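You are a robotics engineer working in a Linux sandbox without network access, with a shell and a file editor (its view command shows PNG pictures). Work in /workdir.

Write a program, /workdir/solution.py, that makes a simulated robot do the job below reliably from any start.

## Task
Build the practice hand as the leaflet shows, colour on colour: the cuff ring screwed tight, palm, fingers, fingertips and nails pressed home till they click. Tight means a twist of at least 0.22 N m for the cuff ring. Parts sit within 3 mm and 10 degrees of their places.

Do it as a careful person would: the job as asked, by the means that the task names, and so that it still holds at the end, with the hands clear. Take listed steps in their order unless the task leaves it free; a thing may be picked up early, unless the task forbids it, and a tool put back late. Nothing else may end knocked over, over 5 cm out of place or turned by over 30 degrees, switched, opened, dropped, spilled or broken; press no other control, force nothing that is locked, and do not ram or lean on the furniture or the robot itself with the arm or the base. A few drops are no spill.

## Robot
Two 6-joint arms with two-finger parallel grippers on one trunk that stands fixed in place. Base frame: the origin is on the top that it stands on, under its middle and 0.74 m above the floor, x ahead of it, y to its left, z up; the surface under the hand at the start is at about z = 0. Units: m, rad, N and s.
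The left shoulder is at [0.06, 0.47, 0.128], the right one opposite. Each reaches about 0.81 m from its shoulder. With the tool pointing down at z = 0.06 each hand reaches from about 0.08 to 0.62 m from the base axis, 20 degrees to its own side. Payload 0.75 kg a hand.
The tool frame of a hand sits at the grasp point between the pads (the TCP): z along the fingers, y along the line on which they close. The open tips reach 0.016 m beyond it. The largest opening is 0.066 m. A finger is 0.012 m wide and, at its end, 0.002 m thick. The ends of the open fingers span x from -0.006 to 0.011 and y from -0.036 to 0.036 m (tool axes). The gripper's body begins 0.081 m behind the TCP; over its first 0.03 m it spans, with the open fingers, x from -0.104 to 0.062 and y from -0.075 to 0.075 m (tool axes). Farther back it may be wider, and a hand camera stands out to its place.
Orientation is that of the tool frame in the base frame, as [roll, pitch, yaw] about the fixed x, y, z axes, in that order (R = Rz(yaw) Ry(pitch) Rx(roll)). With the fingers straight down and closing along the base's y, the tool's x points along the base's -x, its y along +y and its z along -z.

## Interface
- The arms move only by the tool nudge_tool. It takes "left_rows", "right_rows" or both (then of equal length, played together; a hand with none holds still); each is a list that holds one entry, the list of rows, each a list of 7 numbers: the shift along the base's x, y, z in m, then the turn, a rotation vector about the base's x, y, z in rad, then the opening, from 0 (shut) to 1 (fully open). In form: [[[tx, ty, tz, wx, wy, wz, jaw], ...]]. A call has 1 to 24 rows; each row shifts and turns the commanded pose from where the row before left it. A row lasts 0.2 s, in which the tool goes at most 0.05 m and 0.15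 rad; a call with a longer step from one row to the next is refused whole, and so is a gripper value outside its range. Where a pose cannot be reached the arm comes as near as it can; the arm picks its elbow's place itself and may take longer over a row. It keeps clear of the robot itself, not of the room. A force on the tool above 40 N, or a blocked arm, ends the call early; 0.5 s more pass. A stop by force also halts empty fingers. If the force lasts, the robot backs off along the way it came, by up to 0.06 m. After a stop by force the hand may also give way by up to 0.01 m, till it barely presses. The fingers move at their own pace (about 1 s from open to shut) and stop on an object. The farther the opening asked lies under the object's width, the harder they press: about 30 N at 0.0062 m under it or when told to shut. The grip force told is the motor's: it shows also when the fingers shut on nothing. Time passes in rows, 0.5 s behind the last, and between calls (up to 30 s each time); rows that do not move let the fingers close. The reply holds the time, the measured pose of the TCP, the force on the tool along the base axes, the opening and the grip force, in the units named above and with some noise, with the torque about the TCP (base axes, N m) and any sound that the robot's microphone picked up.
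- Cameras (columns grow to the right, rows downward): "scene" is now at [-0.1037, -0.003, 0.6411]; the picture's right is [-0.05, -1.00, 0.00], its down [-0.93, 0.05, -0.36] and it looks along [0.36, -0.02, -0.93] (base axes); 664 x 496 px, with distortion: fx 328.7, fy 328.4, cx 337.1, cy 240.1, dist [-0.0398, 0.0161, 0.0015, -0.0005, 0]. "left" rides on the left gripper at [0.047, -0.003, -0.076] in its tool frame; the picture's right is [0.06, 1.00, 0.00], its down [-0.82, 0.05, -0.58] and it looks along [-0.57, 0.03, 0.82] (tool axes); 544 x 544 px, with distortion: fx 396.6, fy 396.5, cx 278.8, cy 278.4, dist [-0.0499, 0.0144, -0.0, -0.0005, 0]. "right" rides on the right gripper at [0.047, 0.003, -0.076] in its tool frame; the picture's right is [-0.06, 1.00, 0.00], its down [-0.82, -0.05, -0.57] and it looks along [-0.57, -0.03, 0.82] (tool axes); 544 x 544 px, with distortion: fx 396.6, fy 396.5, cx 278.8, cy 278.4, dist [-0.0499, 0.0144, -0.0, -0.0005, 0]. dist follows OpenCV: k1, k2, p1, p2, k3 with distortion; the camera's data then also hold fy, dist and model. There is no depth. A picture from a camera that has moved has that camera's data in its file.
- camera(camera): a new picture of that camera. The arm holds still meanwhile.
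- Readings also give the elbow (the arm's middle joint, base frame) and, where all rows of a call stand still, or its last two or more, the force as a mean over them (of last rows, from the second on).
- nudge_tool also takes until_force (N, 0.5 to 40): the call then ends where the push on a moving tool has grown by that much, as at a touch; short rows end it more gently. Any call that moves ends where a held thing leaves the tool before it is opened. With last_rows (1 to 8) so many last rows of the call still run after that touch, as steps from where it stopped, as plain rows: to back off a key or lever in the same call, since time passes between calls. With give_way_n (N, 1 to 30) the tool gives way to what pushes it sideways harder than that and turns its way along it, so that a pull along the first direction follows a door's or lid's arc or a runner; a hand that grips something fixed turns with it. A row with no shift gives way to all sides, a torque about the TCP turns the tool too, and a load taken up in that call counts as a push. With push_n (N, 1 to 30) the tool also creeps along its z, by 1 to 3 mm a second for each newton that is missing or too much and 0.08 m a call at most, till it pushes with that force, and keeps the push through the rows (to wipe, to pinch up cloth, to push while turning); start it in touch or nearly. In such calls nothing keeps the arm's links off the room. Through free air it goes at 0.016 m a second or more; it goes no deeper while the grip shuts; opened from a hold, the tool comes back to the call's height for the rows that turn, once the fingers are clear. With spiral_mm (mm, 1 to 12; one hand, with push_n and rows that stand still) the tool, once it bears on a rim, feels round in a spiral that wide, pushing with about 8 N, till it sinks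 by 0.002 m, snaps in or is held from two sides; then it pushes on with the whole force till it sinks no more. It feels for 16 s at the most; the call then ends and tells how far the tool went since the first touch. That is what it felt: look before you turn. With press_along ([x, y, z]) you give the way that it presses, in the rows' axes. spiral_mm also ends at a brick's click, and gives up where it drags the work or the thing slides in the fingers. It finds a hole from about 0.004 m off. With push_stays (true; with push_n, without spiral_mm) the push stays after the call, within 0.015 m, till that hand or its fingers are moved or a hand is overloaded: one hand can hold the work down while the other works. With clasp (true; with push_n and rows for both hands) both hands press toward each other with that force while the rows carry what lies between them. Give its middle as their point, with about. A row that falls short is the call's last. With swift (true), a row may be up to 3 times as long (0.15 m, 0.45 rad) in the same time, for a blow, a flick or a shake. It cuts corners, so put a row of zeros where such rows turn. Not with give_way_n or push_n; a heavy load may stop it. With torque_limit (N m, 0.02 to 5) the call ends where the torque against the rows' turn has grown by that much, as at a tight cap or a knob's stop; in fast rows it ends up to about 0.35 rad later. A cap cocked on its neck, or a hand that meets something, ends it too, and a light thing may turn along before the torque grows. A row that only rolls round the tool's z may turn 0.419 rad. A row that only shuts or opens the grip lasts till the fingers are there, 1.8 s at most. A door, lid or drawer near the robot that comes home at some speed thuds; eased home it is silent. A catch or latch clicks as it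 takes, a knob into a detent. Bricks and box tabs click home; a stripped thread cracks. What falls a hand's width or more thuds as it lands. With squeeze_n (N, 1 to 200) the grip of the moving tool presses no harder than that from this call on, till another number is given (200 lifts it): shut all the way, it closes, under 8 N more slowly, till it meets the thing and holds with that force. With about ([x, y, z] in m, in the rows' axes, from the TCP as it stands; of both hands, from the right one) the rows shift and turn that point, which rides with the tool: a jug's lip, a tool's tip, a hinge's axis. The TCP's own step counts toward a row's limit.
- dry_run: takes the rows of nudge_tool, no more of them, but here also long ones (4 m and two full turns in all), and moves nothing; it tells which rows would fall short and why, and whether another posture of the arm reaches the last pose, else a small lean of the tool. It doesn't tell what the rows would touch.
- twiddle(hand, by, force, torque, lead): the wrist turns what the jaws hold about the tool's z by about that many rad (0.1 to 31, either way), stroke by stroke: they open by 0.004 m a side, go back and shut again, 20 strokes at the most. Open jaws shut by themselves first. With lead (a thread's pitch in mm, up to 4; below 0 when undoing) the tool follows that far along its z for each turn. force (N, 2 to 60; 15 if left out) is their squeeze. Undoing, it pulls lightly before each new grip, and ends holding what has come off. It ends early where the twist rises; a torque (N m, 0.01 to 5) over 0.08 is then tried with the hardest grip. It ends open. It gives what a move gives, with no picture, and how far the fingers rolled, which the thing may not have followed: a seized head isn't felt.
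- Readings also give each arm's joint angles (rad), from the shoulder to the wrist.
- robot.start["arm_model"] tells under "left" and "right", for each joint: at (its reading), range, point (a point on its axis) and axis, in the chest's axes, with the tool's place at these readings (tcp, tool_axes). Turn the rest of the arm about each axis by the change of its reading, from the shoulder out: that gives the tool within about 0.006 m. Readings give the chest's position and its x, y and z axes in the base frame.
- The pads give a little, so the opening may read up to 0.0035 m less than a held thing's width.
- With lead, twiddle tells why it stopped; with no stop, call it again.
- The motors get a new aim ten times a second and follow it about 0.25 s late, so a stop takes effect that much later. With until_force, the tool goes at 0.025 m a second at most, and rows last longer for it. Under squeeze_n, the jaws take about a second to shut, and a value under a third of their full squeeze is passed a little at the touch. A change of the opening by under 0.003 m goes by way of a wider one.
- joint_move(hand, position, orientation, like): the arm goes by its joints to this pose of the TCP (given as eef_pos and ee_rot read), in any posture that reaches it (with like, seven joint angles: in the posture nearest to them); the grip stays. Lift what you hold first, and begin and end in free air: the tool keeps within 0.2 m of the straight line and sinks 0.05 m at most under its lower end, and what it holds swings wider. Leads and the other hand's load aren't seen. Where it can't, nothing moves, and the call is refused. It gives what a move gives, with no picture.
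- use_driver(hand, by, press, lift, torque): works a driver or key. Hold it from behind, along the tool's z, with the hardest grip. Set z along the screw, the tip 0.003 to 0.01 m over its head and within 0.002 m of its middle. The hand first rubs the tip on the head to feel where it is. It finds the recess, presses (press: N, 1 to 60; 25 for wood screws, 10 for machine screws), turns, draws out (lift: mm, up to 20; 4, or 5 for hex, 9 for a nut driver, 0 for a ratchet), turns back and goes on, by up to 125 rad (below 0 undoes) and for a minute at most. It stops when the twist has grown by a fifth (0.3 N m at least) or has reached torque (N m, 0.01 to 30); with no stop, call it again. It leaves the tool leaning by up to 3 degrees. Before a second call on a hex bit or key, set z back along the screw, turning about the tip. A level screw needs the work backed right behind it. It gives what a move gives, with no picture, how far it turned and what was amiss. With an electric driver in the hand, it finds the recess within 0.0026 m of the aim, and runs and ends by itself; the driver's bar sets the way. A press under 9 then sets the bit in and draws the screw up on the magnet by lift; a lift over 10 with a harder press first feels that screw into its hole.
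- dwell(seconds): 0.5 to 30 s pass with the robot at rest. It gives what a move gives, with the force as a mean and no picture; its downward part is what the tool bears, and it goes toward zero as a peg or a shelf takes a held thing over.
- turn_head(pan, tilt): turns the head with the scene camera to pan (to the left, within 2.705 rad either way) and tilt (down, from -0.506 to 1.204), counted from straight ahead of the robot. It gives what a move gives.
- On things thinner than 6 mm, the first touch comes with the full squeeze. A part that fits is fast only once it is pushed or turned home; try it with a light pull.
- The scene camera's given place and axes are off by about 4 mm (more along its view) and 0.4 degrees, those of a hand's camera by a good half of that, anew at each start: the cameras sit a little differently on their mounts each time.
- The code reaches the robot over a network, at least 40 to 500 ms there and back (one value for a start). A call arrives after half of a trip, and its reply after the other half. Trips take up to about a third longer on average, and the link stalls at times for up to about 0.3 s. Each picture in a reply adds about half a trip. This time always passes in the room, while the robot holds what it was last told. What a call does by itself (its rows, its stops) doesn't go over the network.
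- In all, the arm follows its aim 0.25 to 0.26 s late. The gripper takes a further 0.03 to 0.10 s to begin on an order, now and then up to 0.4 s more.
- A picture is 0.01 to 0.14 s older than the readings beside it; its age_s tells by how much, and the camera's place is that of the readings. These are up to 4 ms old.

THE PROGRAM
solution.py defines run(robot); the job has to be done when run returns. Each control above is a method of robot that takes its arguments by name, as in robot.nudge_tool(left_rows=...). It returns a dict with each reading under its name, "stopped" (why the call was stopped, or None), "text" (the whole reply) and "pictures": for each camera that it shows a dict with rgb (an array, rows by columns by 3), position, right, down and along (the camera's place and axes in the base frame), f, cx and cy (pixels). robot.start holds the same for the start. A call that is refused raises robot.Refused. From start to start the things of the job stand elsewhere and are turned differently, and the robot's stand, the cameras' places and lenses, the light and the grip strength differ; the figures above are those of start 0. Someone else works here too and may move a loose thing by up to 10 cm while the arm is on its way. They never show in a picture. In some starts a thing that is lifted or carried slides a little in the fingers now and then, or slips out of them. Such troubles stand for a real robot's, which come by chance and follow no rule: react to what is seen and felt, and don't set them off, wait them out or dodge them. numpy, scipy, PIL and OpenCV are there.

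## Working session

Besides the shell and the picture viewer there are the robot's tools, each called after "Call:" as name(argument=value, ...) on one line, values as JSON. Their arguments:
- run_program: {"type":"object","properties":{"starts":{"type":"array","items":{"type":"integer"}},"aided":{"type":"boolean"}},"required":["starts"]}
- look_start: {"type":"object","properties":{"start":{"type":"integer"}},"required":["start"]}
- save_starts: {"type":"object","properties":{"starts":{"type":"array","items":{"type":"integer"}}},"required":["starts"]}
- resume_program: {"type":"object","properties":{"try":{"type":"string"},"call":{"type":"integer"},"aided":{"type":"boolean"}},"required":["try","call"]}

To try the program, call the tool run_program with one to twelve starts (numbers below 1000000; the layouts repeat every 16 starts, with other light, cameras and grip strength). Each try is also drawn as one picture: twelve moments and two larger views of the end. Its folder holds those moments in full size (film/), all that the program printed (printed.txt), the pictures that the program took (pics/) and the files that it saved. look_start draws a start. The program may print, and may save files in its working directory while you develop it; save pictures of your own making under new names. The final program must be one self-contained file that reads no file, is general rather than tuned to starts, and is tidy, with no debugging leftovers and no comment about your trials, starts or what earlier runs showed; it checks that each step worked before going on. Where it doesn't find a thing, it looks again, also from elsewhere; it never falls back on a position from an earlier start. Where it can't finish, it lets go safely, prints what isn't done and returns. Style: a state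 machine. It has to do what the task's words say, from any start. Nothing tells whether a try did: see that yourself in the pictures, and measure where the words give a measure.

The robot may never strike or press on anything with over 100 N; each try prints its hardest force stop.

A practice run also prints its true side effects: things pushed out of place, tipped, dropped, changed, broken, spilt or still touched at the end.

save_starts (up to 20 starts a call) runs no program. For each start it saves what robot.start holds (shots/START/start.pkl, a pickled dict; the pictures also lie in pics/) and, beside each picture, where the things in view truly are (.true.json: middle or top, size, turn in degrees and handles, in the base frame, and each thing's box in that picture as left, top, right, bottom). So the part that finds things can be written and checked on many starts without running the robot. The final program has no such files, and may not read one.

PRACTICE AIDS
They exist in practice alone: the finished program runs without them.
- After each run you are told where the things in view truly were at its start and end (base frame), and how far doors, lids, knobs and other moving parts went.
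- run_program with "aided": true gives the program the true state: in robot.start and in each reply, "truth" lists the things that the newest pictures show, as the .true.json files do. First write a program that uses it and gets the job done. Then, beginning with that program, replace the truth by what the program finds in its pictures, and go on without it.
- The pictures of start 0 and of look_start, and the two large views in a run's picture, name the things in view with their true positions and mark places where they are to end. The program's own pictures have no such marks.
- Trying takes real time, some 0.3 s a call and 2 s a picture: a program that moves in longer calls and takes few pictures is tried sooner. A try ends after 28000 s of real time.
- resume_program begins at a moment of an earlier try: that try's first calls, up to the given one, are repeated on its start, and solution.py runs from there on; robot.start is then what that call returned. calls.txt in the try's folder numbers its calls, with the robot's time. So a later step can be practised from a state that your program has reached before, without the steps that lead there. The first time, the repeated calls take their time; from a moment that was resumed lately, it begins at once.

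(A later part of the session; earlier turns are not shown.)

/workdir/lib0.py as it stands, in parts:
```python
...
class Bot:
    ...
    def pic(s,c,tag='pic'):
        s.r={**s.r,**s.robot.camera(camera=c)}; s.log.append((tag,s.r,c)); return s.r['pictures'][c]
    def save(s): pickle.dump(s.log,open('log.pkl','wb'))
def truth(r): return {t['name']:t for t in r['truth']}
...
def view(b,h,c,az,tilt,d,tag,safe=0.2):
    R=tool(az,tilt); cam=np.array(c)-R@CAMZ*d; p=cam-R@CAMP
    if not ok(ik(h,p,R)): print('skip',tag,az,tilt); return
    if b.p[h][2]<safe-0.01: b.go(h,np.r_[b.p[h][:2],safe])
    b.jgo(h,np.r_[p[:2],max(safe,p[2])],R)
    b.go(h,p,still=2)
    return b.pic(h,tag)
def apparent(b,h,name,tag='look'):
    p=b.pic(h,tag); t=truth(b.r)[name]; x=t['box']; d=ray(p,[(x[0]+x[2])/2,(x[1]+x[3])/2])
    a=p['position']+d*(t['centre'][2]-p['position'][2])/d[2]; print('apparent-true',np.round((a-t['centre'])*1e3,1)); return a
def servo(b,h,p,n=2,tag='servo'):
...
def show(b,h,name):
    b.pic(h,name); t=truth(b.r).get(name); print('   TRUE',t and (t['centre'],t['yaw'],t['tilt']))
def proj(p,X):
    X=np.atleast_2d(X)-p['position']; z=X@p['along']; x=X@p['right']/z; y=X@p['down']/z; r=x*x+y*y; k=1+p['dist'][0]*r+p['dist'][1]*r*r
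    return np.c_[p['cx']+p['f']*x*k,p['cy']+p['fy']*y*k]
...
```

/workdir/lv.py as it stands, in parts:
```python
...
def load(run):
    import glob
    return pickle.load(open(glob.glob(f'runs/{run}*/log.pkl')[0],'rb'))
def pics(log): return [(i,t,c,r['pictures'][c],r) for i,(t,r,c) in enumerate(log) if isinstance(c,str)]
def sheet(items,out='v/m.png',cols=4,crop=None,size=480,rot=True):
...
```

Call:
run_program(starts=[8,0], aided=true)

```text
start 8: the program ran to its end; ended at 362 s after 248 calls; force stops 0; side effects: none; picture: runs/009_start8/film.png
truly, at the start (base frame, m): practice hand base middle [0.211, 0.017, 0.019], turned 8.0 degrees; wrist piece middle [0.059, 0.199, 0.025], turned -80.0 degrees; cuff ring middle [0.075, -0.132, 0.008], turned -136.0 degrees; palm piece middle [0.331, -0.139, 0.055], turned -2.0 degrees; red-banded finger middle [0.119, 0.254, 0.019], turned -90.0 degrees; red-banded fingertip middle [0.189, 0.464, 0.018], turned 10.0 degrees; red nail tip middle [0.236, -0.224, 0.03], turned -57.0 degrees; yellow-banded finger middle [0.318, 0.435, 0.025], turned 70.0 degrees; yellow-banded fingertip middle [0.162, 0.347, 0.02], turned -74.0 degrees; green-banded finger middle [0.353, 0.049, 0.027], turned 158.0 degrees; green-banded fingertip middle [0.263, 0.289, 0.032], turned -130.0 degrees; blue-banded finger middle [0.257, 0.126, 0.026], turned 134.0 degrees; blue-banded fingertip middle [0.098, 0.026, 0.021], turned 69.0 degrees; purple-banded finger middle [0.339, 0.185, 0.02], turned -165.0 degrees; purple-banded fingertip middle [0.249, 0.376, 0.028], turned -143.0 degrees; finger board middle [0.247, 0.285, 0.009], turned -90.0 degrees
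truly, at the end (base frame, m): practice hand base middle [0.211, 0.017, 0.019], turned 8.0 degrees; wrist piece middle [0.059, 0.199, 0.025], turned -80.0 degrees; cuff ring middle [0.075, -0.132, 0.008], turned -136.0 degrees; palm piece middle [0.331, -0.139, 0.055], turned -2.0 degrees; red-banded finger middle [0.119, 0.254, 0.019], turned -90.0 degrees; red-banded fingertip middle [0.189, 0.464, 0.018], turned 10.0 degrees; red nail tip middle [0.236, -0.224, 0.03], turned -57.0 degrees; yellow-banded finger middle [0.318, 0.435, 0.025], turned 70.0 degrees; yellow-banded fingertip middle [0.162, 0.347, 0.02], turned -74.0 degrees; green-banded finger middle [0.353, 0.049, 0.027], turned 158.0 degrees; green-banded fingertip middle [0.263, 0.289, 0.032], turned -130.0 degrees; blue-banded finger middle [0.257, 0.126, 0.026], turned 134.0 degrees; blue-banded fingertip middle [0.098, 0.026, 0.021], turned 69.0 degrees; purple-banded finger middle [0.339, 0.185, 0.02], turned -165.0 degrees; purple-banded fingertip middle [0.249, 0.376, 0.028], turned -143.0 degrees; nail board middle [0.268, -0.203, 0.01], turned -57.0 degrees
skip green-banded finger -0.9627855769437974 -0.5
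skip green-banded finger 1.5372144230562026 0.45

start 0: the program ran to its end; ended at 235 s after 161 calls; force stops 0; side effects: none; picture: runs/009_start0/film.png
truly, at the start (base frame, m): practice hand base middle [0.161, -0.006, 0.019], turned 76.0 degrees; wrist piece middle [0.105, 0.125, 0.025], turned 120.0 degrees; cuff ring middle [0.31, -0.044, 0.008], turned 93.0 degrees; palm piece middle [0.065, -0.289, 0.055], turned -166.0 degrees; red-banded finger middle [0.054, 0.218, 0.019], turned 170.0 degrees; red-banded fingertip middle [0.148, 0.193, 0.018], turned -58.0 degrees; red nail tip middle [0.229, -0.234, 0.03], turned -88.0 degrees; yellow-banded finger middle [0.263, 0.134, 0.035], turned 67.0 degrees; yellow-banded fingertip middle [0.199, 0.234, 0.03], turned -155.0 degrees; yellow nail tip middle [0.232, -0.33, 0.03], turned -88.0 degrees; green-banded finger middle [0.35, 0.019, 0.027], turned 103.0 degrees; green-banded fingertip middle [0.348, 0.207, 0.022], turned 138.0 degrees; green nail tip middle [0.228, -0.186, 0.03], turned -88.0 degrees; blue-banded finger middle [0.374, 0.389, 0.026], turned 104.0 degrees; blue-banded fingertip middle [0.351, 0.058, 0.021], turned 96.0 degrees; blue nail tip middle [0.226, -0.138, 0.03], turned -88.0 degrees
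truly, at the end (base frame, m): practice hand base middle [0.161, -0.006, 0.019], turned 76.0 degrees; wrist piece middle [0.105, 0.125, 0.025], turned 120.0 degrees; cuff ring middle [0.31, -0.044, 0.008], turned 93.0 degrees; palm piece middle [0.065, -0.289, 0.055], turned -166.0 degrees; red-banded finger middle [0.054, 0.218, 0.019], turned 170.0 degrees; red-banded fingertip middle [0.148, 0.193, 0.018], turned -58.0 degrees; red nail tip middle [0.229, -0.234, 0.03], turned -88.0 degrees; yellow-banded finger middle [0.263, 0.134, 0.035], turned 67.0 degrees; yellow-banded fingertip middle [0.199, 0.234, 0.03], turned -155.0 degrees; yellow nail tip middle [0.232, -0.33, 0.03], turned -88.0 degrees; green-banded finger middle [0.35, 0.019, 0.027], turned 103.0 degrees; green-banded fingertip middle [0.348, 0.207, 0.022], turned 138.0 degrees; green nail tip middle [0.228, -0.186, 0.03], turned -88.0 degrees; blue-banded finger middle [0.374, 0.389, 0.026], turned 104.0 degrees; blue-banded fingertip middle [0.351, 0.058, 0.021], turned 96.0 degrees; blue nail tip middle [0.226, -0.138, 0.03], turned -88.0 degrees
UNREACH jgo [ 0.3036 -0.054   0.22  ] None
```

```bash
cd /workdir; python3 - <<'E'
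from lv import *
from lib0 import proj,truth
items=[]
for run,sel in (('009_start8',['green-banded fingertip','green-banded finger','wrist']),('009_start0',['red-banded fingertip','green nail'])):
  L=load(run); T={}
  for i,t,c,p,r in pics(L): T.update(truth(r))
  for i,t,c,p,r in pics(L):
    if any(t==s or (s in('wrist','green nail') and s in t) for s in sel):
        u,v=proj(p,np.array(T[t]['centre']))[0].astype(int); r=110 if 'wrist' in t else 80
        items.append((f'{i} {t[:9]}',np.ascontiguousarray(p['rgb'][v-r:v+r,u-r:u+r])))
sheet(items,cols=8,size=240)
E
```

```text
(no output)
```

View /workdir/v/m.png

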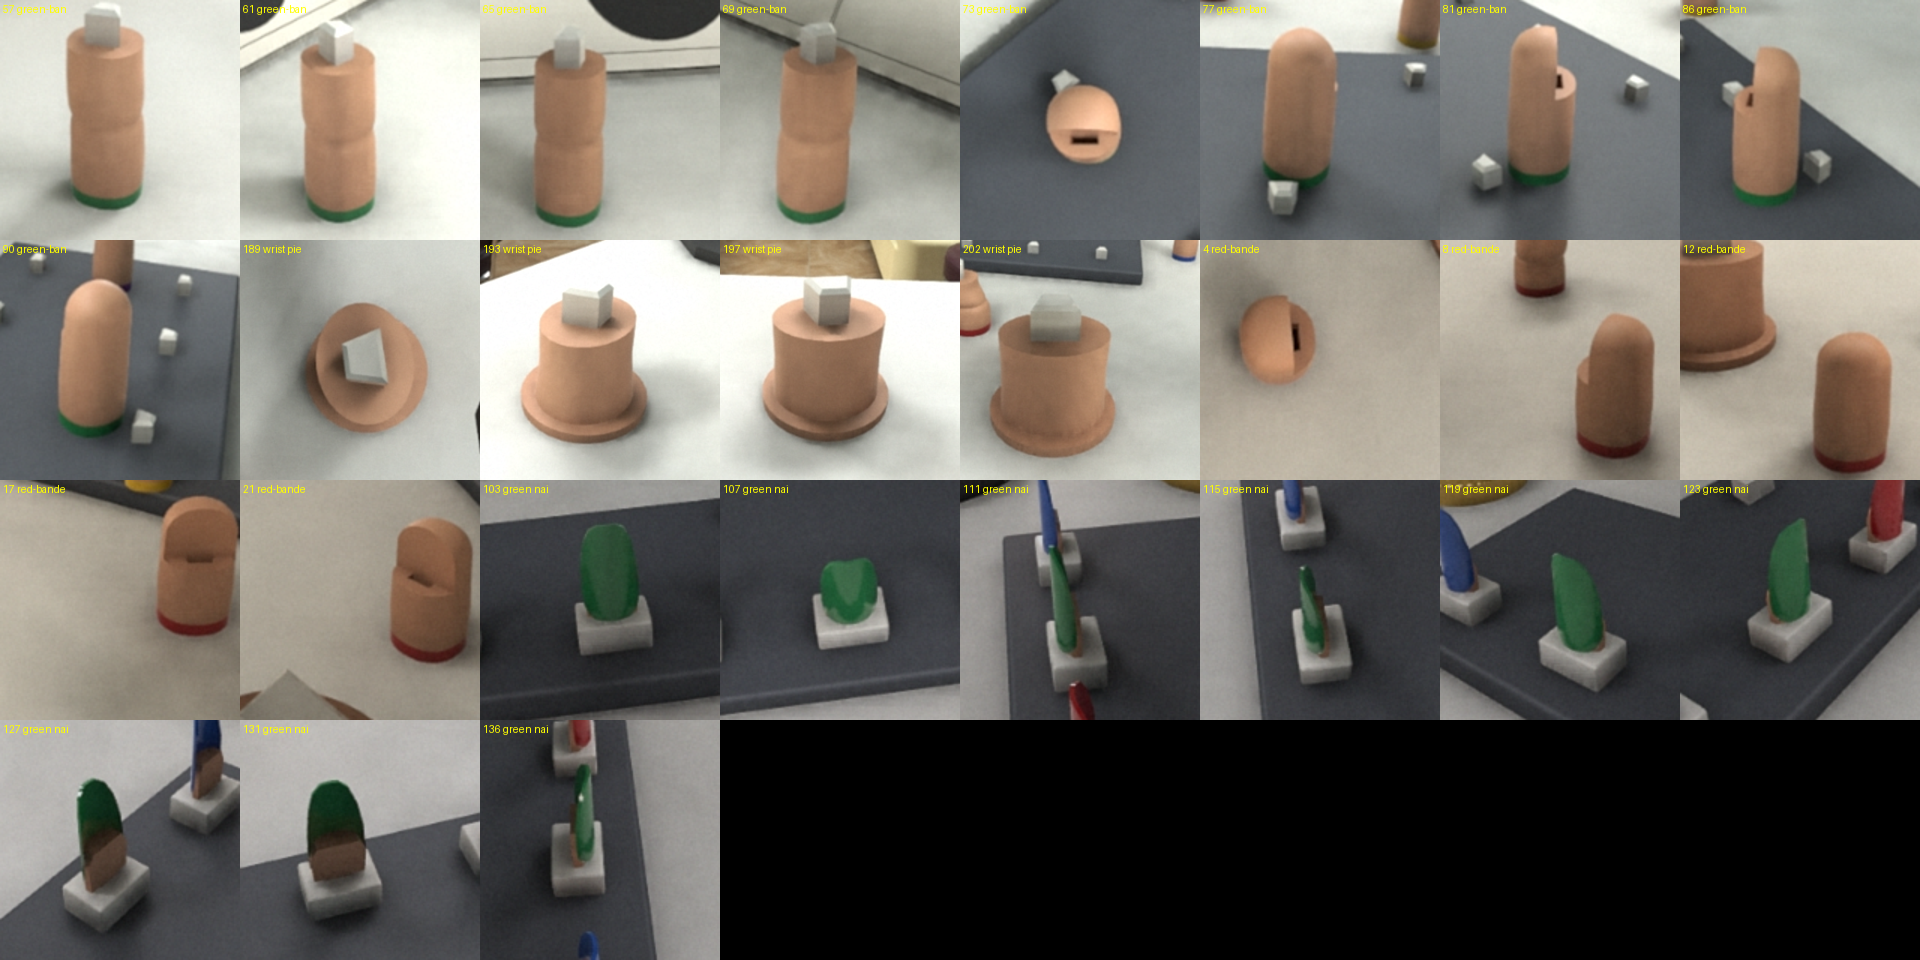

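```bash
mkdir -p /workdir/src; cd /workdir; cat > src/a_geo.py <<'E'
import numpy as np
import cv2
from scipy.spatial.transform import Rotation

MM = 0.001
DEG = np.pi / 180
UP = np.array([0.0, 0.0, 1.0])


# ---------------------------------------------------------------- geometry

def rot(vector):
    return cv2.Rodrigues(np.asarray(vector, float))[0]


def rotvec(matrix):
    return Rotation.from_matrix(matrix).as_rotvec()


def rot_x(a):
    c, s = np.cos(a), np.sin(a)
    return np.array([[1, 0, 0], [0, c, -s], [0, s, c]])


def rot_y(a):
    c, s = np.cos(a), np.sin(a)
    return np.array([[c, 0, s], [0, 1, 0], [-s, 0, c]])


def rot_z(a):
    c, s = np.cos(a), np.sin(a)
    return np.array([[c, -s, 0], [s, c, 0], [0, 0, 1]])


def pose(position=(0, 0, 0), turn=None):
    T = np.eye(4)
    T[:3, 3] = position
    if turn is not None:
        T[:3, :3] = turn
    return T


def inv(T):
    return pose(-T[:3, :3].T @ T[:3, 3], T[:3, :3].T)


def carry(T, points):
    return np.asarray(points, float) @ T[:3, :3].T + T[:3, 3]


def shifted(T, by):
    return pose(T[:3, 3] + by, T[:3, :3])


def nudged(T, step):
    """T shifted by step[:3] and turned by step[3:] about its own origin."""
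    return pose(T[:3, 3] + step[:3], rot(step[3:]) @ T[:3, :3])


def gap(A, B):
    """The step that takes B to A."""
    return np.r_[A[:3, 3] - B[:3, 3], rotvec(A[:3, :3] @ B[:3, :3].T)]


def norm(v):
    return np.linalg.norm(v, axis=-1)


def wrap(a):
    return (a + np.pi) % (2 * np.pi) - np.pi


def heading(v):
    return np.arctan2(v[1], v[0])


def level(a):
    return np.array([np.cos(a), np.sin(a), 0.0])


def tilt_of(T):
    return np.arccos(np.clip(T[2, 2], -1, 1))
E
cat > src/b_shape.py <<'E'
# ---------------------------------------------------------------- shapes of the parts (mm)
# A part's frame: origin under its socket, z up, the thumb toward -x, the nails toward -y.

ANY, SKIN, WHITE, DARK, METAL, HOLE, RED, YELLOW, GREEN, BLUE, PURPLE, GOLD, JAW = range(13)
COLOURS = ("red", "yellow", "green", "blue", "purple")
PAINT = dict(zip(COLOURS, (RED, YELLOW, GREEN, BLUE, PURPLE)))


class Shape:
    """A stack of convex slabs and flat faces. Pieces of one surface have no edge between them."""

    def __init__(self):
        self.chunks, self.pieces, self.count, self.surfaces = [], [], 0, 0

    def surface(self):
        self.surfaces += 1
        return self.surfaces

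    def add(self, points, stuff, surface=None, normal=(0, 0, 0), height=None, trust=1.0):
        points = np.asarray(points, float) * MM
        height = points[:, 2].mean() if height is None else height * MM
        self.chunks.append(points)
        self.pieces.append((self.count, self.count + len(points), stuff,
                            surface or self.surface(), height, trust, *normal))
        self.count += len(points)

    def loft(self, rings, stuff, cap=None, trust=1.0):
        surface = self.surface()
        for low, high in zip(rings, rings[1:]):
            self.add(np.r_[low, high], stuff, surface, trust=trust)
        if cap is not None:
            self.add(rings[-1], cap, normal=UP, trust=trust)

    def prism(self, rings, stuff, trust=1.0):
        """A loft of few corners (counterclockwise), with an edge round every face."""
        for low, high in zip(rings, rings[1:]):
            for a in range(len(low)):
                quad = np.array([low[a - 1], low[a], high[a], high[a - 1]])
                self.add(quad, stuff, normal=np.cross(quad[1] - quad[0], quad[3] - quad[0]),
                         height=rings[-1][0, 2], trust=trust)
        self.add(rings[-1], stuff, normal=UP, trust=trust)

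    def peg(self, x, y, z, size):
        wide, narrow, deep, high, bevel = size
        self.prism([key(x, y, z, wide, narrow, deep), key(x, y, z + high - bevel, wide, narrow, deep),
                    key(x, y, z + high, wide - 2.4 * bevel, narrow - 1.6 * bevel, deep - 2 * bevel)], WHITE)

    def socket(self, rim, stuff, size):
        self.add(rim, stuff, normal=-UP)
        self.add(key(0, 0, -0.02, size[0] + 2, size[1] + 1.6, size[2] + 1.6), ANY, normal=-UP, trust=0.5)

    def done(self):
        self.points = np.concatenate(self.chunks)
        table = np.array(self.pieces, float)
        self.start, self.end, self.stuff, self.surface_of = table[:, :4].T.astype(int)
        self.height, self.trust, self.normal = table[:, 4], table[:, 5], table[:, 6:]
        self.low, self.high = self.points.min(0), self.points.max(0)
        self.middle = (self.low + self.high) / 2
        return self


def oval(z, rx, ry=None, x=0.0, y=0.0, corners=40):
    a = np.arange(corners) * 2 * np.pi / corners
    swell = 1 + (np.pi / corners) ** 2 / 3
    ry = rx if ry is None else ry
    return np.c_[x + swell * rx * np.cos(a), y + swell * ry * np.sin(a), np.full(corners, z)]


def key(x, y, z, wide, narrow, deep):
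    return np.array([[x - wide / 2, y - deep / 2, z], [x + wide / 2, y - deep / 2, z],
                     [x + narrow / 2, y + deep / 2, z], [x - narrow / 2, y + deep / 2, z]])


def box(x, y, z, wide, deep):
    return key(x, y, z, wide, wide, deep)


def base_shape():
    radius, high, boss, top = DIM["base"]
    s = Shape()
    s.loft([oval(0, radius, corners=90), oval(high, radius, corners=90)], DARK, DARK)
    s.loft([oval(high, boss), oval(top, boss)], ANY, trust=0.1)
    s.add(oval(top, boss, corners=60), METAL, normal=UP)
    s.peg(0, 0, top, DIM["base peg"])
    return s.done()


def wrist_shape():
    flange, thick, rx0, ry0, rx1, ry1, rx2, ry2, top = DIM["wrist"]
    s = Shape()
    s.loft([oval(0, flange), oval(thick, flange)], SKIN, SKIN)
    s.socket(oval(0, flange), SKIN, DIM["base peg"])
    at = np.linspace(0, 1, 7)
    rx, ry = (np.polyval(np.polyfit([0, 0.5, 1], r, 2), at) for r in ((rx0, rx1, rx2), (ry0, ry1, ry2)))
    s.loft([oval(thick + (top - thick) * t, a, b) for t, a, b in zip(at, rx, ry)], SKIN, SKIN)
    s.peg(0, 0, top, DIM["wrist peg"])
    return s.done()


def ring_shape():
    grip, grip_high, outer, inner, high = DIM["ring"]
    s = Shape()
    s.loft([oval(0, grip, corners=60), oval(grip_high, grip, corners=60),
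            oval(high, outer, corners=60)], GOLD, GOLD)
    s.add(oval(high + 0.02, inner, corners=60), ANY, normal=UP)
    return s.done()


def palm_shape():
    s = Shape()
    for limb in ("palm body", "palm thumb"):
        rings = [oval(z, (x1 - x0) / 2, ry, (x0 + x1) / 2, y) for z, x0, x1, ry, y in DIM[limb]]
        s.loft(rings, SKIN, trust=0.05)
        if limb == "palm body":
            s.socket(rings[0], SKIN, DIM["wrist peg"])
    for colour in COLOURS:
        x, z, radius = DIM[colour + " stub"]
        band = z - DIM["band"][0]
        s.loft([oval(band - d, radius, x=x) for d in (8, 4, 0)], SKIN, trust=0.1)
        s.loft([oval(band, radius, x=x), oval(z, radius, x=x)], PAINT[colour], PAINT[colour])
        s.peg(x, 0, z, DIM["peg"])
    return s.done()


def finger_shape(colour):
    foot, head, bend, top = DIM[colour + " finger"]
    band = DIM["band"][1]
    s = Shape()
    s.loft([oval(0, foot), oval(band, foot)], PAINT[colour])
    s.socket(oval(0, foot), PAINT[colour], DIM["peg"])
    rings = [oval(band, foot)]
    for t, swell, share, y in DIM["finger profile"]:
        rings.append(oval(band + (top - band) * t, (foot + (head - foot) * t) * swell, x=bend * share, y=y))
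    s.loft(rings + [oval(top, head, x=bend)], SKIN, SKIN)
    s.peg(bend, 0, top, DIM["peg"])
    return s.done()


def tip_shape(colour):
    foot, radius, shelf, top, cut, slot = DIM[colour + " tip"]
    band = DIM["band"][1]
    dome, belly, slot_wide, slot_deep = DIM["tip"]
    s = Shape()
    s.loft([oval(0, foot), oval(band, foot)], PAINT[colour])
    s.socket(oval(0, foot), PAINT[colour], DIM["peg"])
    rings = [oval(band + (shelf - band) * t, foot + (radius - foot) * t + belly * 4 * t * (1 - t))
             for t in np.linspace(0, 1, 6)]
    surface, flat = s.surface(), s.surface()
    for low, high in zip(rings, rings[1:]):
        s.add(np.r_[low, high], SKIN, surface)
    s.add(rings[-1], SKIN, normal=UP)
    s.add(box(0, -slot, shelf + 0.02, slot_wide, slot_deep), HOLE, normal=UP)
    neck = top - dome * radius
    steps = [(shelf, radius), ((shelf + neck) / 2, radius)]
    steps += [(neck + dome * radius * np.sin(a), radius * np.cos(a)) for a in np.arange(0, 85, 12) * DEG]
    rings = [np.maximum(oval(z, r), [-99, -cut, 0]) for z, r in steps]
    chords = [box(0, -cut, z, 2 * np.sqrt(max(r * r - cut * cut, 0)), 0) for z, r in steps]
    for k in range(len(steps) - 1):
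        s.add(np.r_[rings[k], rings[k + 1], chords[k], chords[k + 1]], SKIN, surface)
        if k < 8:
            s.add(np.r_[chords[k], chords[k + 1]], SKIN, flat, normal=(0, -1, 0),
                  height=(steps[k][0] + steps[k + 1][0]) / 2 + 0.01)
    return s.done()


def nail_shape(colour, tab=True):
    """Its origin is the middle of the tab's root."""
    wide, front = DIM[colour + " nail"]
    back, backing, backing_wide, tab_wide, tab_deep, tab_long, curve = DIM["nail"]
    s = Shape()
    if tab:
        s.prism([box(0, 0, -tab_long, tab_wide, tab_deep), box(0, 0, 0, tab_wide, tab_deep)], SKIN)

    def arc(z, half, y):
        x = np.linspace(-1, 1, 9) * half
        return np.c_[x, y - front + x * x / (curve * wide), np.full(9, z)]

    profile = DIM["nail profile"]
    arcs = [arc(z, share * wide / 2, y) for z, share, y in profile]
    shell, skin = s.surface(), s.surface()
    half = backing_wide * wide / 2
    for low, high in zip(arcs, arcs[1:]):
        z0, z1 = low[0, 2], high[0, 2]
        block = np.r_[box(0, back - 0.5, z0, 2 * half, 1), box(0, back - 0.5, z1, 2 * half, 1)]
        if z0 < backing:
            s.add(block, SKIN, skin, trust=0.5)
        s.add(np.r_[low, high, low + (0, 0.8, 0), high + (0, 0.8, 0)], PAINT[colour], shell,
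              height=(z0 + z1) / 2 + 0.01)
        if z0 < backing:
            s.add(block, SKIN, skin, normal=(0, 1, 0), height=(z0 + z1) / 2 + 0.02, trust=0.5)
    return s.done()


def board_shape(nails):
    long, wide, high = DIM["board"]
    s = Shape()
    s.prism([box(0, 0, 0, long, wide), box(0, 0, high, long, wide)], DARK, trust=0.4)
    if nails:
        pitch, row, block_wide, block_deep, top, peg_row = DIM["nail board"]
        for k in range(-2, 3):
            s.prism([box(k * pitch, row, z, block_wide, block_deep) for z in (high, top)], WHITE)
        s.peg(0, peg_row, high, DIM["wrist peg"])
    else:
        pitch, row = DIM["finger board"]
        for k in range(-2, 3):
            for y in (-row, row):
                s.peg(k * pitch, y, high, DIM["peg"])
    return s.done()
E
cat > src/c_see.py <<'E'
# ---------------------------------------------------------------- pictures

# For each stuff: hue (degrees in the log-colour plane), its tolerance, least and most
# colourfulness, least and most brightness against the table.
LOOKS = np.array([
    (0, 999, -9, 9, -9, 9),          # any
    (-42, 20, 0.16, 1.15, 0.1, 9),   # skin
    (0, 999, -9, 0.2, 0.33, 9),      # white
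    (0, 999, -9, 0.28, -9, 0.6),     # dark
    (0, 999, -9, 0.22, -9, 9),       # metal
    (0, 999, -9, 9, -9, 0.55),       # hole
    (3, 24, 0.4, 9, -9, 9),          # red
    (-78, 16, 0.55, 9, 0.1, 9),      # yellow
    (-152, 35, 0.25, 9, -9, 9),      # green
    (135, 35, 0.42, 9, -9, 9),       # blue
    (53, 26, 0.3, 9, -9, 9),         # purple
    (-76, 18, 0.45, 9, -9, 9),       # gold
    (0, 999, -9, 0.28, -9, 0.4),     # jaw
], np.float32)


def ramp(x, width):
    return np.clip(0.5 + x / width, 0, 1)


class View:
    """One picture, white-balanced, with the pose of its camera."""

    def __init__(self, picture, white=None):
        axes = np.column_stack([picture[k] for k in ("right", "down", "along")])
        self.T = pose(picture["position"], Rotation.from_matrix(axes).as_matrix())
        self.f = np.array([picture["f"], picture.get("fy", picture["f"])])
        self.centre = np.array([picture["cx"], picture["cy"]])
        self.dist = np.array(picture.get("dist", np.zeros(5)), float)
        rgb = np.asarray(picture["rgb"], np.float32)[..., :3]
        self.size = np.array(rgb.shape[1::-1])
        sample = rgb[::4, ::4].reshape(-1, 3) + 1
        pale = sample[(sample.max(1) < 1.22 * sample.min(1)) & (sample.max(1) < 252)]
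        bright = pale[pale.sum(1) >= 0.8 * np.percentile(pale.sum(1), 92)] if len(pale) > 200 else sample
        self.white = np.median(bright, axis=0) if white is None else white
        self.rgb = cv2.GaussianBlur(rgb * (200 / self.white).astype(np.float32), (0, 0), 0.6)
        self.masks = {}

    def pixels(self, points):
        """Where points in the camera's frame show."""
        x, y = (points[:, :2] / np.maximum(points[:, 2:], 0.01)).T
        k1, k2, p1, p2 = self.dist[:4]
        r = np.minimum(x * x + y * y, 2.0)
        k = 1 + k1 * r + k2 * r * r
        return self.centre + self.f * np.c_[x * k + 2 * p1 * x * y + p2 * (r + 2 * x * x),
                                            y * k + 2 * p2 * x * y + p1 * (r + 2 * y * y)]

    def project(self, points):
        return self.pixels(carry(inv(self.T), np.atleast_2d(points)))

    def rays(self, pixels):
        K = np.array([[self.f[0], 0, self.centre[0]], [0, self.f[1], self.centre[1]], [0, 0, 1]])
        xy = cv2.undistortPoints(np.array(pixels, float).reshape(-1, 1, 2), K, self.dist)[:, 0]
        rays = np.c_[xy, np.ones(len(xy))] @ self.T[:3, :3].T
        return rays / norm(rays)[:, None]

    def on_plane(self, pixels, z):
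        rays = self.rays(pixels)
        return self.T[:3, 3] + rays * ((z - self.T[2, 3]) / np.minimum(rays[:, 2:], -0.02))

    def mask(self, stuff):
        if stuff not in self.masks:
            if "traits" not in self.masks:
                self.masks["traits"] = traits(self.rgb)
            self.masks[stuff] = likeness(self.masks["traits"], LOOKS[stuff])
        return self.masks[stuff]


def traits(rgb):
    logs = np.log(np.maximum(rgb, 0) + 8)
    a, b = logs[..., 0] - logs[..., 1], logs[..., 2] - logs[..., 1]
    return np.degrees(np.arctan2(b, a)), np.hypot(a, b), rgb.mean(-1) / 200


def likeness(seen, look):
    hue, strength, light = seen
    off = np.abs((hue - look[0] + 180) % 360 - 180)
    return (ramp(look[1] - off, 10) * ramp(strength - look[2], 0.12) * ramp(look[3] - strength, 0.15)
            * ramp(light - look[4], 0.12) * ramp(look[5] - light, 0.2))


class Body:
    """A shape at a pose. spread: how far it may be off (x, y, z, three turns); None: it is known.
    A held body has its pose in the camera's frame. A mute one only hides others."""

    def __init__(self, shape, T, spread=None, held=False, mute=False, on=None):
        self.shape, self.T, self.held, self.mute, self.on = shape, T, held, mute, on
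        self.spread = spread
        self.match = self.seen = 0.0

    def in_camera(self, view):
        if self.on is not None:
            return self.on.in_camera(view) @ self.T
        return self.T if self.held else inv(view.T) @ self.T

    def root(self):
        return self if self.on is None else self.on.root()


class Drawing:
    """The bodies as the view should show them, painted far to near."""

    def __init__(self, view, bodies):
        clouds, rows, count = [], [], 0
        for b, body in enumerate(bodies):
            s, T = body.shape, body.in_camera(view)
            eye = inv(T)[:3, 3]
            cloud = carry(T, s.points)
            facing = ((eye - s.points[s.start]) * s.normal).sum(1) >= 0
            shown = facing & (np.minimum.reduceat(cloud[:, 2], s.start) > 0.012)
            far = np.abs(s.height - eye[2]) - (s.stuff == JAW)
            rows.append(np.c_[far, s.start + count, s.end + count, s.stuff, s.surface_of + 1000 * b,
                              s.trust * (not body.mute), np.full(len(far), b)][shown])
            clouds.append(cloud)
            count += len(cloud)
        self.cloud = np.concatenate(clouds)
        self.first = np.cumsum([0] + [len(c) for c in clouds])
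        self.uv = np.clip(view.pixels(self.cloud), -1500, 2000).astype(np.float32)
        rows = np.concatenate(rows)
        rows = np.r_[[[9, 0, 0, ANY, -1, 0, -1]], rows[np.argsort(-rows[:, 0], kind="stable")]]
        self.stuff, self.surface, self.body = rows[:, [3, 4, 6]].T.astype(int)
        self.trust = rows[:, 5]
        self.ranks = np.zeros(view.size[::-1], np.uint16)
        self.hulls = []
        fixed = np.round(self.uv * 16).astype(np.int32)
        for rank, (start, end) in enumerate(rows[1:, 1:3].astype(int).tolist(), 1):
            hull = cv2.convexHull(self.uv[start:end], returnPoints=False)[:, 0] + start
            cv2.fillConvexPoly(self.ranks, fixed[hull], rank, 8, 4)
            if self.trust[rank] > 0 and len(hull) > 2:
                self.hulls.append((rank, hull))

    def rank_at(self, uv):
        u, v = np.round(uv).astype(int).T
        return self.ranks[np.clip(v, 0, self.ranks.shape[0] - 1), np.clip(u, 0, self.ranks.shape[1] - 1)]

    def edges(self, pitch=3.0):
        """Points along the visible edges, with their outward normals and the stuff on both sides."""
        if not self.hulls:
            return None
        a = np.concatenate([h for _, h in self.hulls])
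        sizes = np.array([len(h) for _, h in self.hulls])
        following = np.arange(1, len(a) + 1)
        following[np.cumsum(sizes) - 1] -= sizes
        b, rank = a[following], np.repeat([r for r, _ in self.hulls], sizes)
        along = (self.uv[b] - self.uv[a]).astype(float)
        length = norm(along) + 1e-9
        reach = np.cumsum(length)
        at = np.arange(pitch / 2, reach[-1], pitch)
        k = np.searchsorted(reach, at)
        t = (1 - (reach[k] - at) / length[k])[:, None]
        a, b, rank = a[k], b[k], rank[k]
        uv = self.uv[a] + t * along[k]
        normal = along[k][:, ::-1] * (1, -1) / length[k][:, None]
        inner, outer = self.rank_at(uv - 1.2 * normal), self.rank_at(uv + 1.6 * normal)
        keep = ((self.surface[inner] == self.surface[rank]) & (outer < rank)
                & (self.surface[outer] != self.surface[rank])
                & (self.stuff[self.rank_at(uv + 5 * normal)] != JAW)
                & (uv > 6).all(1) & (uv < np.array(self.ranks.shape[::-1]) - 7).all(1))
        a, b, t, rank, outer = a[keep], b[keep], t[keep], rank[keep], outer[keep]
        return dict(uv=uv[keep], normal=normal[keep], point=self.cloud[a] * (1 - t) + self.cloud[b] * t,
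                    inside=self.stuff[rank], outside=self.stuff[outer], trust=self.trust[rank],
                    body=self.body[rank], corners=(a, b, t))


def find_edges(view, edges, reach):
    """How far along its normal each edge point truly shows (pixels), and how sure that is."""
    steps = np.arange(-reach - 3, reach + 3.1, 0.5, dtype=np.float32)
    line = edges["uv"][:, None] + steps[None, :, None] * edges["normal"][:, None]
    side = edges["normal"][:, None, ::-1] * (1, -1)
    colours = sum(cv2.remap(view.rgb, (line + k * side).astype(np.float32), None, cv2.INTER_LINEAR,
                            borderMode=cv2.BORDER_REPLICATE) for k in (-1, 0, 1)) / 3
    n = len(steps)
    slope = norm(colours[:, 7:n - 3] - colours[:, 3:n - 7])
    seen = traits(colours)
    inner = likeness(seen, LOOKS[edges["inside"]].T[..., None])
    outer = likeness(seen, LOOKS[edges["outside"]].T[..., None])
    unknown = ((edges["outside"] == ANY) & np.isin(edges["inside"], (SKIN, DARK, GOLD)))[:, None]
    outer = np.where(unknown, 1 - 0.7 * inner, outer)
    mid, before, after = slope[:, 1:-1], slope[:, :-2], slope[:, 2:]
    fits = (0.08 + 0.92 * np.maximum(inner[:, 2:n - 10], inner[:, :n - 12])) \
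        * (0.08 + 0.92 * np.maximum(outer[:, 10:n - 2], outer[:, 12:]))
    score = (mid >= before) * (mid > after) * mid ** 2 / (mid ** 2 + 18 ** 2) * fits
    best = np.argmax(score * np.exp(-0.7 * (steps[6:-6] / reach) ** 2), axis=1)
    row = np.arange(len(best))
    mid, before, after = mid[row, best], before[row, best], after[row, best]
    offset = steps[6:-6][best] + 0.25 * np.clip((after - before) / (2 * mid - before - after + 1e-6), -1, 1)
    return offset, score[row, best]


def pixel_gradient(view, edges):
    """Pixels along each edge's normal for a metre that its point moves in the camera's frame."""
    X = edges["point"]
    xy = X[:, :2] / X[:, 2:]
    n = edges["normal"] * view.f / X[:, 2:] * (1 + 2 * view.dist[0] * (xy ** 2).sum(1, keepdims=True))
    return np.c_[n, -(n * xy).sum(1)]


def information(spread):
    spread = np.asarray(spread, float)
    return np.diag(spread ** -2.0) if spread.ndim == 1 else np.linalg.inv(spread)


def fit(view, bodies, camera_spread, reaches=(6, 4, 3, 2, 2), prior=None):
    """Moves the camera and the loose bodies till their edges lie on those of the picture."""
    loose = [b for b in bodies if b.spread is not None]
    starts = [view.T if prior is None else prior] + [b.T for b in loose]
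    weights = [information(camera_spread)] + [information(b.spread) for b in loose]
    size = 6 * len(starts)
    for reach in reaches:
        edges = Drawing(view, bodies).edges()
        if edges is None or len(edges["uv"]) < 8:
            for body in bodies:
                body.match = body.seen = 0.0
            return None
        offset, score = find_edges(view, edges, reach)
        g, X = pixel_gradient(view, edges), edges["point"]
        J = np.zeros((len(g), size))
        free = ~np.array([b.root().held for b in bodies])[edges["body"]]
        J[free, :6] = -np.c_[g @ view.T[:3, :3].T, np.cross(X, g) @ view.T[:3, :3].T][free]
        for k, body in enumerate(loose, 1):
            rows = np.array([b is body or b.on is body or b.root() is body for b in bodies])[edges["body"]]
            T = body.in_camera(view)
            axes = body.T[:3, :3] @ T[:3, :3].T
            J[rows, 6 * k:6 * k + 6] = np.c_[g @ axes.T, np.cross(X - T[:3, 3], g) @ axes.T][rows]
        H0 = np.zeros((size, size))
        for k, w in enumerate(weights):
            H0[6 * k:6 * k + 6, 6 * k:6 * k + 6] = w
        pull = H0 @ np.concatenate([gap(T0, b.T) for T0, b in zip(starts, [view] + loose)])
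        step = np.zeros(size)
        for width in np.array([0.8, 0.5, 0.3, 0.3]) * reach:
            w = score * edges["trust"] / (1 + ((offset - J @ step) / width) ** 2) ** 2
            H = H0 + J.T @ (J * w[:, None])
            step = np.linalg.solve(H, pull + J.T @ (w * offset))
        for k, thing in enumerate([view] + loose):
            thing.T = nudged(thing.T, step[6 * k:6 * k + 6])
    good = np.minimum(score / 0.4, 1) * np.exp(-0.5 * ((offset - J @ step) / 0.8) ** 2)
    plain = edges["trust"] * np.where(edges["inside"] == edges["outside"], 0.25, 1)
    for k, body in enumerate(bodies):
        rows = edges["body"] == k
        body.seen = plain[rows].sum()
        body.match = (good * plain)[rows].sum() / (body.seen + 1e-6)
    covariance = np.linalg.inv(H)
    for k, thing in enumerate([view] + loose):
        thing.covariance = covariance[6 * k:6 * k + 6, 6 * k:6 * k + 6]
    return edges, offset - J @ step, w


def slide(view, bodies, reach):
    """The shift in the picture, up to reach pixels, that best lays the bodies' colours on it."""
    drawing = Drawing(view, bodies)
    stuff = drawing.stuff[drawing.ranks]
    shown = np.array([not (b.mute or b.root().held) for b in bodies] + [False])[drawing.body][drawing.ranks]
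    if shown.sum() < 20:
        return np.zeros(2), 0.0
    x, y, w, h = cv2.boundingRect(cv2.dilate(shown.astype(np.uint8), np.ones((13, 13), np.uint8)))
    stuff, shown = stuff[y:y + h, x:x + w], shown[y:y + h, x:x + w]
    total, full = 0.0, 1e-6
    for kind in np.unique(stuff[shown]):
        if kind in (ANY, METAL, WHITE, HOLE):
            continue
        inside = ((stuff == kind) & shown).astype(np.uint8)
        around = cv2.dilate(inside, np.ones((11, 11), np.uint8)) * (stuff != kind) * (stuff != JAW)
        core = cv2.erode(inside, np.ones((15, 15), np.uint8))
        weight = 3.0 if RED <= kind <= PURPLE else 1.0 if kind != DARK else 0.5
        pattern = weight * (inside - 0.8 * core - 0.6 * around).astype(np.float32)
        seen = cv2.copyMakeBorder(view.mask(kind), reach, reach, reach, reach, cv2.BORDER_REPLICATE)
        total = total + cv2.matchTemplate(seen[y:y + h + 2 * reach, x:x + w + 2 * reach], pattern, cv2.TM_CCORR)
        full += pattern[pattern > 0].sum()
    if np.isscalar(total):
        return np.zeros(2), 0.0
    steps = np.arange(-reach, reach + 1) / reach
    score = total / full - 0.12 * (steps[:, None] ** 2 + steps ** 2)
    v, u = np.unravel_index(np.argmax(score), score.shape)
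    return np.array([u - reach, v - reach], float), total[v, u] / full


def swing(view, point, shift):
    """Turns the camera so that the point shows that many pixels away."""
    uv = view.project(point)[0]
    now, wanted = view.rays([uv, uv + shift])
    view.T = nudged(view.T, np.r_[0, 0, 0, np.cross(wanted, now)])
E
cat > dim0.py <<'E'
DIM={
"base":[60,16,24,28],"base peg":[17,11,13,10,1.2],
"wrist":[24.5,4,20,19,19.5,17,20,16,39],"wrist peg":[17,11,12,10,1.2],
"ring":[29,11,28.5,21,15],
"peg":[8,5.2,6,7,0.8],"band":[2.5,2.5],
"palm body":[[0,-19,19,15,0],[15,-23,23,15,0],[30,-33,33,14,0],[50,-38,41,13,0],[70,-40,45,12,0],[82,-40,46,11,0]],
"palm thumb":[[20,-45,-20,8,0],[28,-65,-20,11,0],[36,-71,-35,11,0],[42,-72,-50,10.5,0]],
"red stub":[-65,50,10.5],"yellow stub":[-32,98,9],"green stub":[-9,102,9.25],"blue stub":[15,99,8.75],"purple stub":[37,90,8],
"finger profile":[[.1,1,0,0],[.2,1,0,0],[.3,1,.1,0],[.4,1,.25,0],[.45,1,.35,0],[.5,1,.5,0],[.6,1,.65,0],[.7,1,.85,0],[.8,1,1,0],[.9,1,1,0]],
"red finger":[10.3,10,-5,30],"yellow finger":[9,8.6,-4,42],"green finger":[9.25,8.9,-1.5,47],"blue finger":[8.75,8.4,2,44],"purple finger":[8,7.7,6,33],
"tip":[1.0,0.2,7,2.6],
"red tip":[10,9.6,22,36,3.5,5.5],"yellow tip":[8.6,8.2,26,40,3,5],"green tip":[8.9,8.5,29,43,3,5],"blue tip":[8.4,8,27,41,3,5],"purple tip":[7.7,7.4,22,36,2.5,4.5],
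"nail":[1.8,11,0.95,6,2,6,1.0],
"nail profile":[[0,.7,0],[4,.95,0],[8,1,0],[12,1,0],[17,1,0],[22,.93,0],[26,.8,0],[29,.62,0],[30,.45,0]],
"red nail":[17,5],"yellow nail":[14.3,4],"green nail":[15,4.2],"blue nail":[14,4],"purple nail":[13,3.7],
"board":[250,110,10],"nail board":[48,-37,19,13,18,30],"finger board":[48,30],
}
E
cat > dev.py <<'E'
"""loads the src pieces into one namespace"""
import glob,pickle,json,os,sys,time
def _load(upto='c'):
    g=globals()
    if os.path.exists('/workdir/dim.json'): g['DIM']=json.load(open('/workdir/dim.json'))
    else: exec(open('/workdir/dim0.py').read(),g)
    for f in sorted(glob.glob('/workdir/src/[a-%s]_*.py'%upto)): exec(compile(open(f).read(),f,'exec'),g)
_load()
np.set_printoptions(precision=3,suppress=True,linewidth=200)
from PIL import Image,ImageDraw
def loadlog(run): return pickle.load(open(glob.glob(f'/workdir/runs/{run}*/log.pkl')[0],'rb'))
def logpics(log): return [(i,t,c,r['pictures'][c],r) for i,(t,r,c) in enumerate(log) if isinstance(c,str)]
def overlay(view,bodies,r=None,centre=None,size=400,label='',flip=True):
    d=Drawing(view,bodies); e=d.edges(2.0)
    im=np.clip(view.rgb,0,255).astype(np.uint8)
    if centre is None: centre=view.size/2 if r is None or e is None or not len(e['uv']) else (e['uv'].min(0)+e['uv'].max(0))/2
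    if r is None: r=view.size.max()/2
    s=size/(2*r); M=np.array([[s,0,size/2-s*centre[0]],[0,s,size/2-s*centre[1]]])
    if flip: M=np.array([[-s,0,size/2+s*centre[0]],[0,-s,size/2+s*centre[1]]])
    im=cv2.warpAffine(im,M,(size,size),flags=cv2.INTER_CUBIC)
    if e is not None and len(e['uv']):
        off,sc=find_edges(view,e,2)
        for uv,o,c in zip(e['uv']@M[:,:2].T+M[:,2],off,sc):
            cv2.circle(im,tuple(int(x) for x in np.round(uv*4)),3,(0,255,0) if c>.15 and abs(o)<.8 else (255,0,255),-1,cv2.LINE_AA,2)
    cv2.putText(im,label,(2,12),0,0.42,(255,255,0),1,cv2.LINE_AA)
    return im
def grid(ims,out='/workdir/v/m.png',cols=5):
    ims=list(ims); ims+= [np.zeros_like(ims[0])]*(-len(ims)%cols)
    Image.fromarray(np.vstack([np.hstack(ims[i:i+cols]) for i in range(0,len(ims),cols)])).save(out)
def builder(name):
    c=name.split('-')[0].split()[0]
    if 'base' in name: return base_shape()
    if 'wrist' in name: return wrist_shape()
    if 'ring' in name: return ring_shape()
    if 'palm' in name: return palm_shape()
    if 'board' in name: return board_shape('nail' in name)
    if 'nail' in name: return nail_shape(c,False)
    if 'tip' in name: return tip_shape(c)
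    return finger_shape(c)
def true_pose(t,shape):
    R=rot_z(t['yaw']*DEG); m=shape.middle.copy(); m[2]=0
    return pose(np.r_[t['centre'][:2],t['foot_top_z'][0]+(0.006 if 'nail tip' in t['name'] else 0)]-R@m,R)
E
cat > t1.py <<'E'
from dev import *
L=loadlog('009_start8'); P=logpics(L); T={}
for i,t,c,p,r in P: T.update({x['name']:x for x in r['truth']})
print([ (n,T[n]['centre'],T[n]['yaw']) for n in T if 'nail' in n])
ims=[]
for i,t,c,p,r in P[::4]:
    v=View(p); bodies=[Body(builder(n),true_pose(x,builder(n))) for n,x in T.items() if n!='leaflet']
    t0=time.time(); sh,sc=slide(v,bodies,60); t1=time.time(); swing(v,np.array(T[t]['centre']),sh)
    fit(v,bodies,[.006]*3+[.05]*3,(8,6,4,3,2)); t2=time.time()
    print(i,t,sh,round(sc,2),'%.2f %.2f'%(t1-t0,t2-t1),gap(v.T,View(p).T)*[1e3,1e3,1e3,57,57,57])
    ims.append(overlay(v,bodies,size=480,label=f'{i} {t}'))
grid(ims,cols=4)
E
python3 t1.py
```

```text
[('red nail tip', [0.236, -0.224, 0.03], -57.0), ('yellow nail tip', [0.289, -0.304, 0.03], -57.0), ('green nail tip', [0.209, -0.184, 0.03], -57.0), ('blue nail tip', [0.183, -0.144, 0.03], -57.0), ('nail board', [0.268, -0.203, 0.01], -57.0), ('purple nail tip', [0.262, -0.264, 0.03], -57.0)]
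4 red-banded finger [-5. -9.] 0.6 0.09 0.08 [-2.271  0.191 -1.135 -0.521 -2.24  -1.047]
21 red-banded finger [17.  2.] 0.64 0.08 0.07 [ 1.644 -3.959  4.201 -1.529 -1.652 -0.768]
38 yellow-banded finger [20.  2.] 0.53 0.04 0.04 [ 4.327 -3.393  1.026  0.824 -0.922 -0.525]
57 green-banded finger [ 6. 11.] 0.63 0.09 0.07 [-4.26  -1.219 -0.828  1.149 -1.656 -0.489]
73 green-banded fingertip [-8. -7.] 0.72 0.12 0.08 [-3.134 -4.646 -1.941  1.87  -2.265 -0.73 ]
90 green-banded fingertip [14.  4.] 0.76 0.07 0.06 [ 0.732 -2.84  -1.962  1.083 -1.88  -1.06 ]
106 blue-banded finger [7. 9.] 0.47 0.11 0.08 [-3.675  0.465  0.939  1.303 -1.547 -0.621]
122 blue-banded finger [10.  1.] 0.52 0.08 0.07 [ 0.479 -3.644 -1.306  0.346 -2.011 -0.493]
139 blue-banded fingertip [11. -1.] 0.48 0.08 0.05 [-3.377 -2.222 -0.916  0.099 -1.241 -1.084]
155 purple-banded finger [21. -7.] 0.77 0.06 0.06 [-0.916 -6.378  2.66   0.637 -0.619 -1.043]
171 purple-banded fingertip [13. 11.] 0.55 0.08 0.08 [ 0.975  1.717  0.661  1.606 -0.913 -0.897]
189 wrist piece [-7. -9.] 0.79 0.04 0.06 [-1.862 -2.184 -0.726 -0.05  -1.706 -1.553]
207 palm piece [ 4. -6.] 0.56 0.09 0.09 [-0.194  2.533  3.394 -0.362 -1.429  0.705]
223 palm piece [2. 7.] 0.52 0.10 0.09 [-1.017  2.734  3.523 -1.193 -2.155  0.709]
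240 practice hand base [-10.  -3.] 0.43 0.08 0.08 [-2.251  1.117  4.604 -0.368 -0.988  1.208]
```

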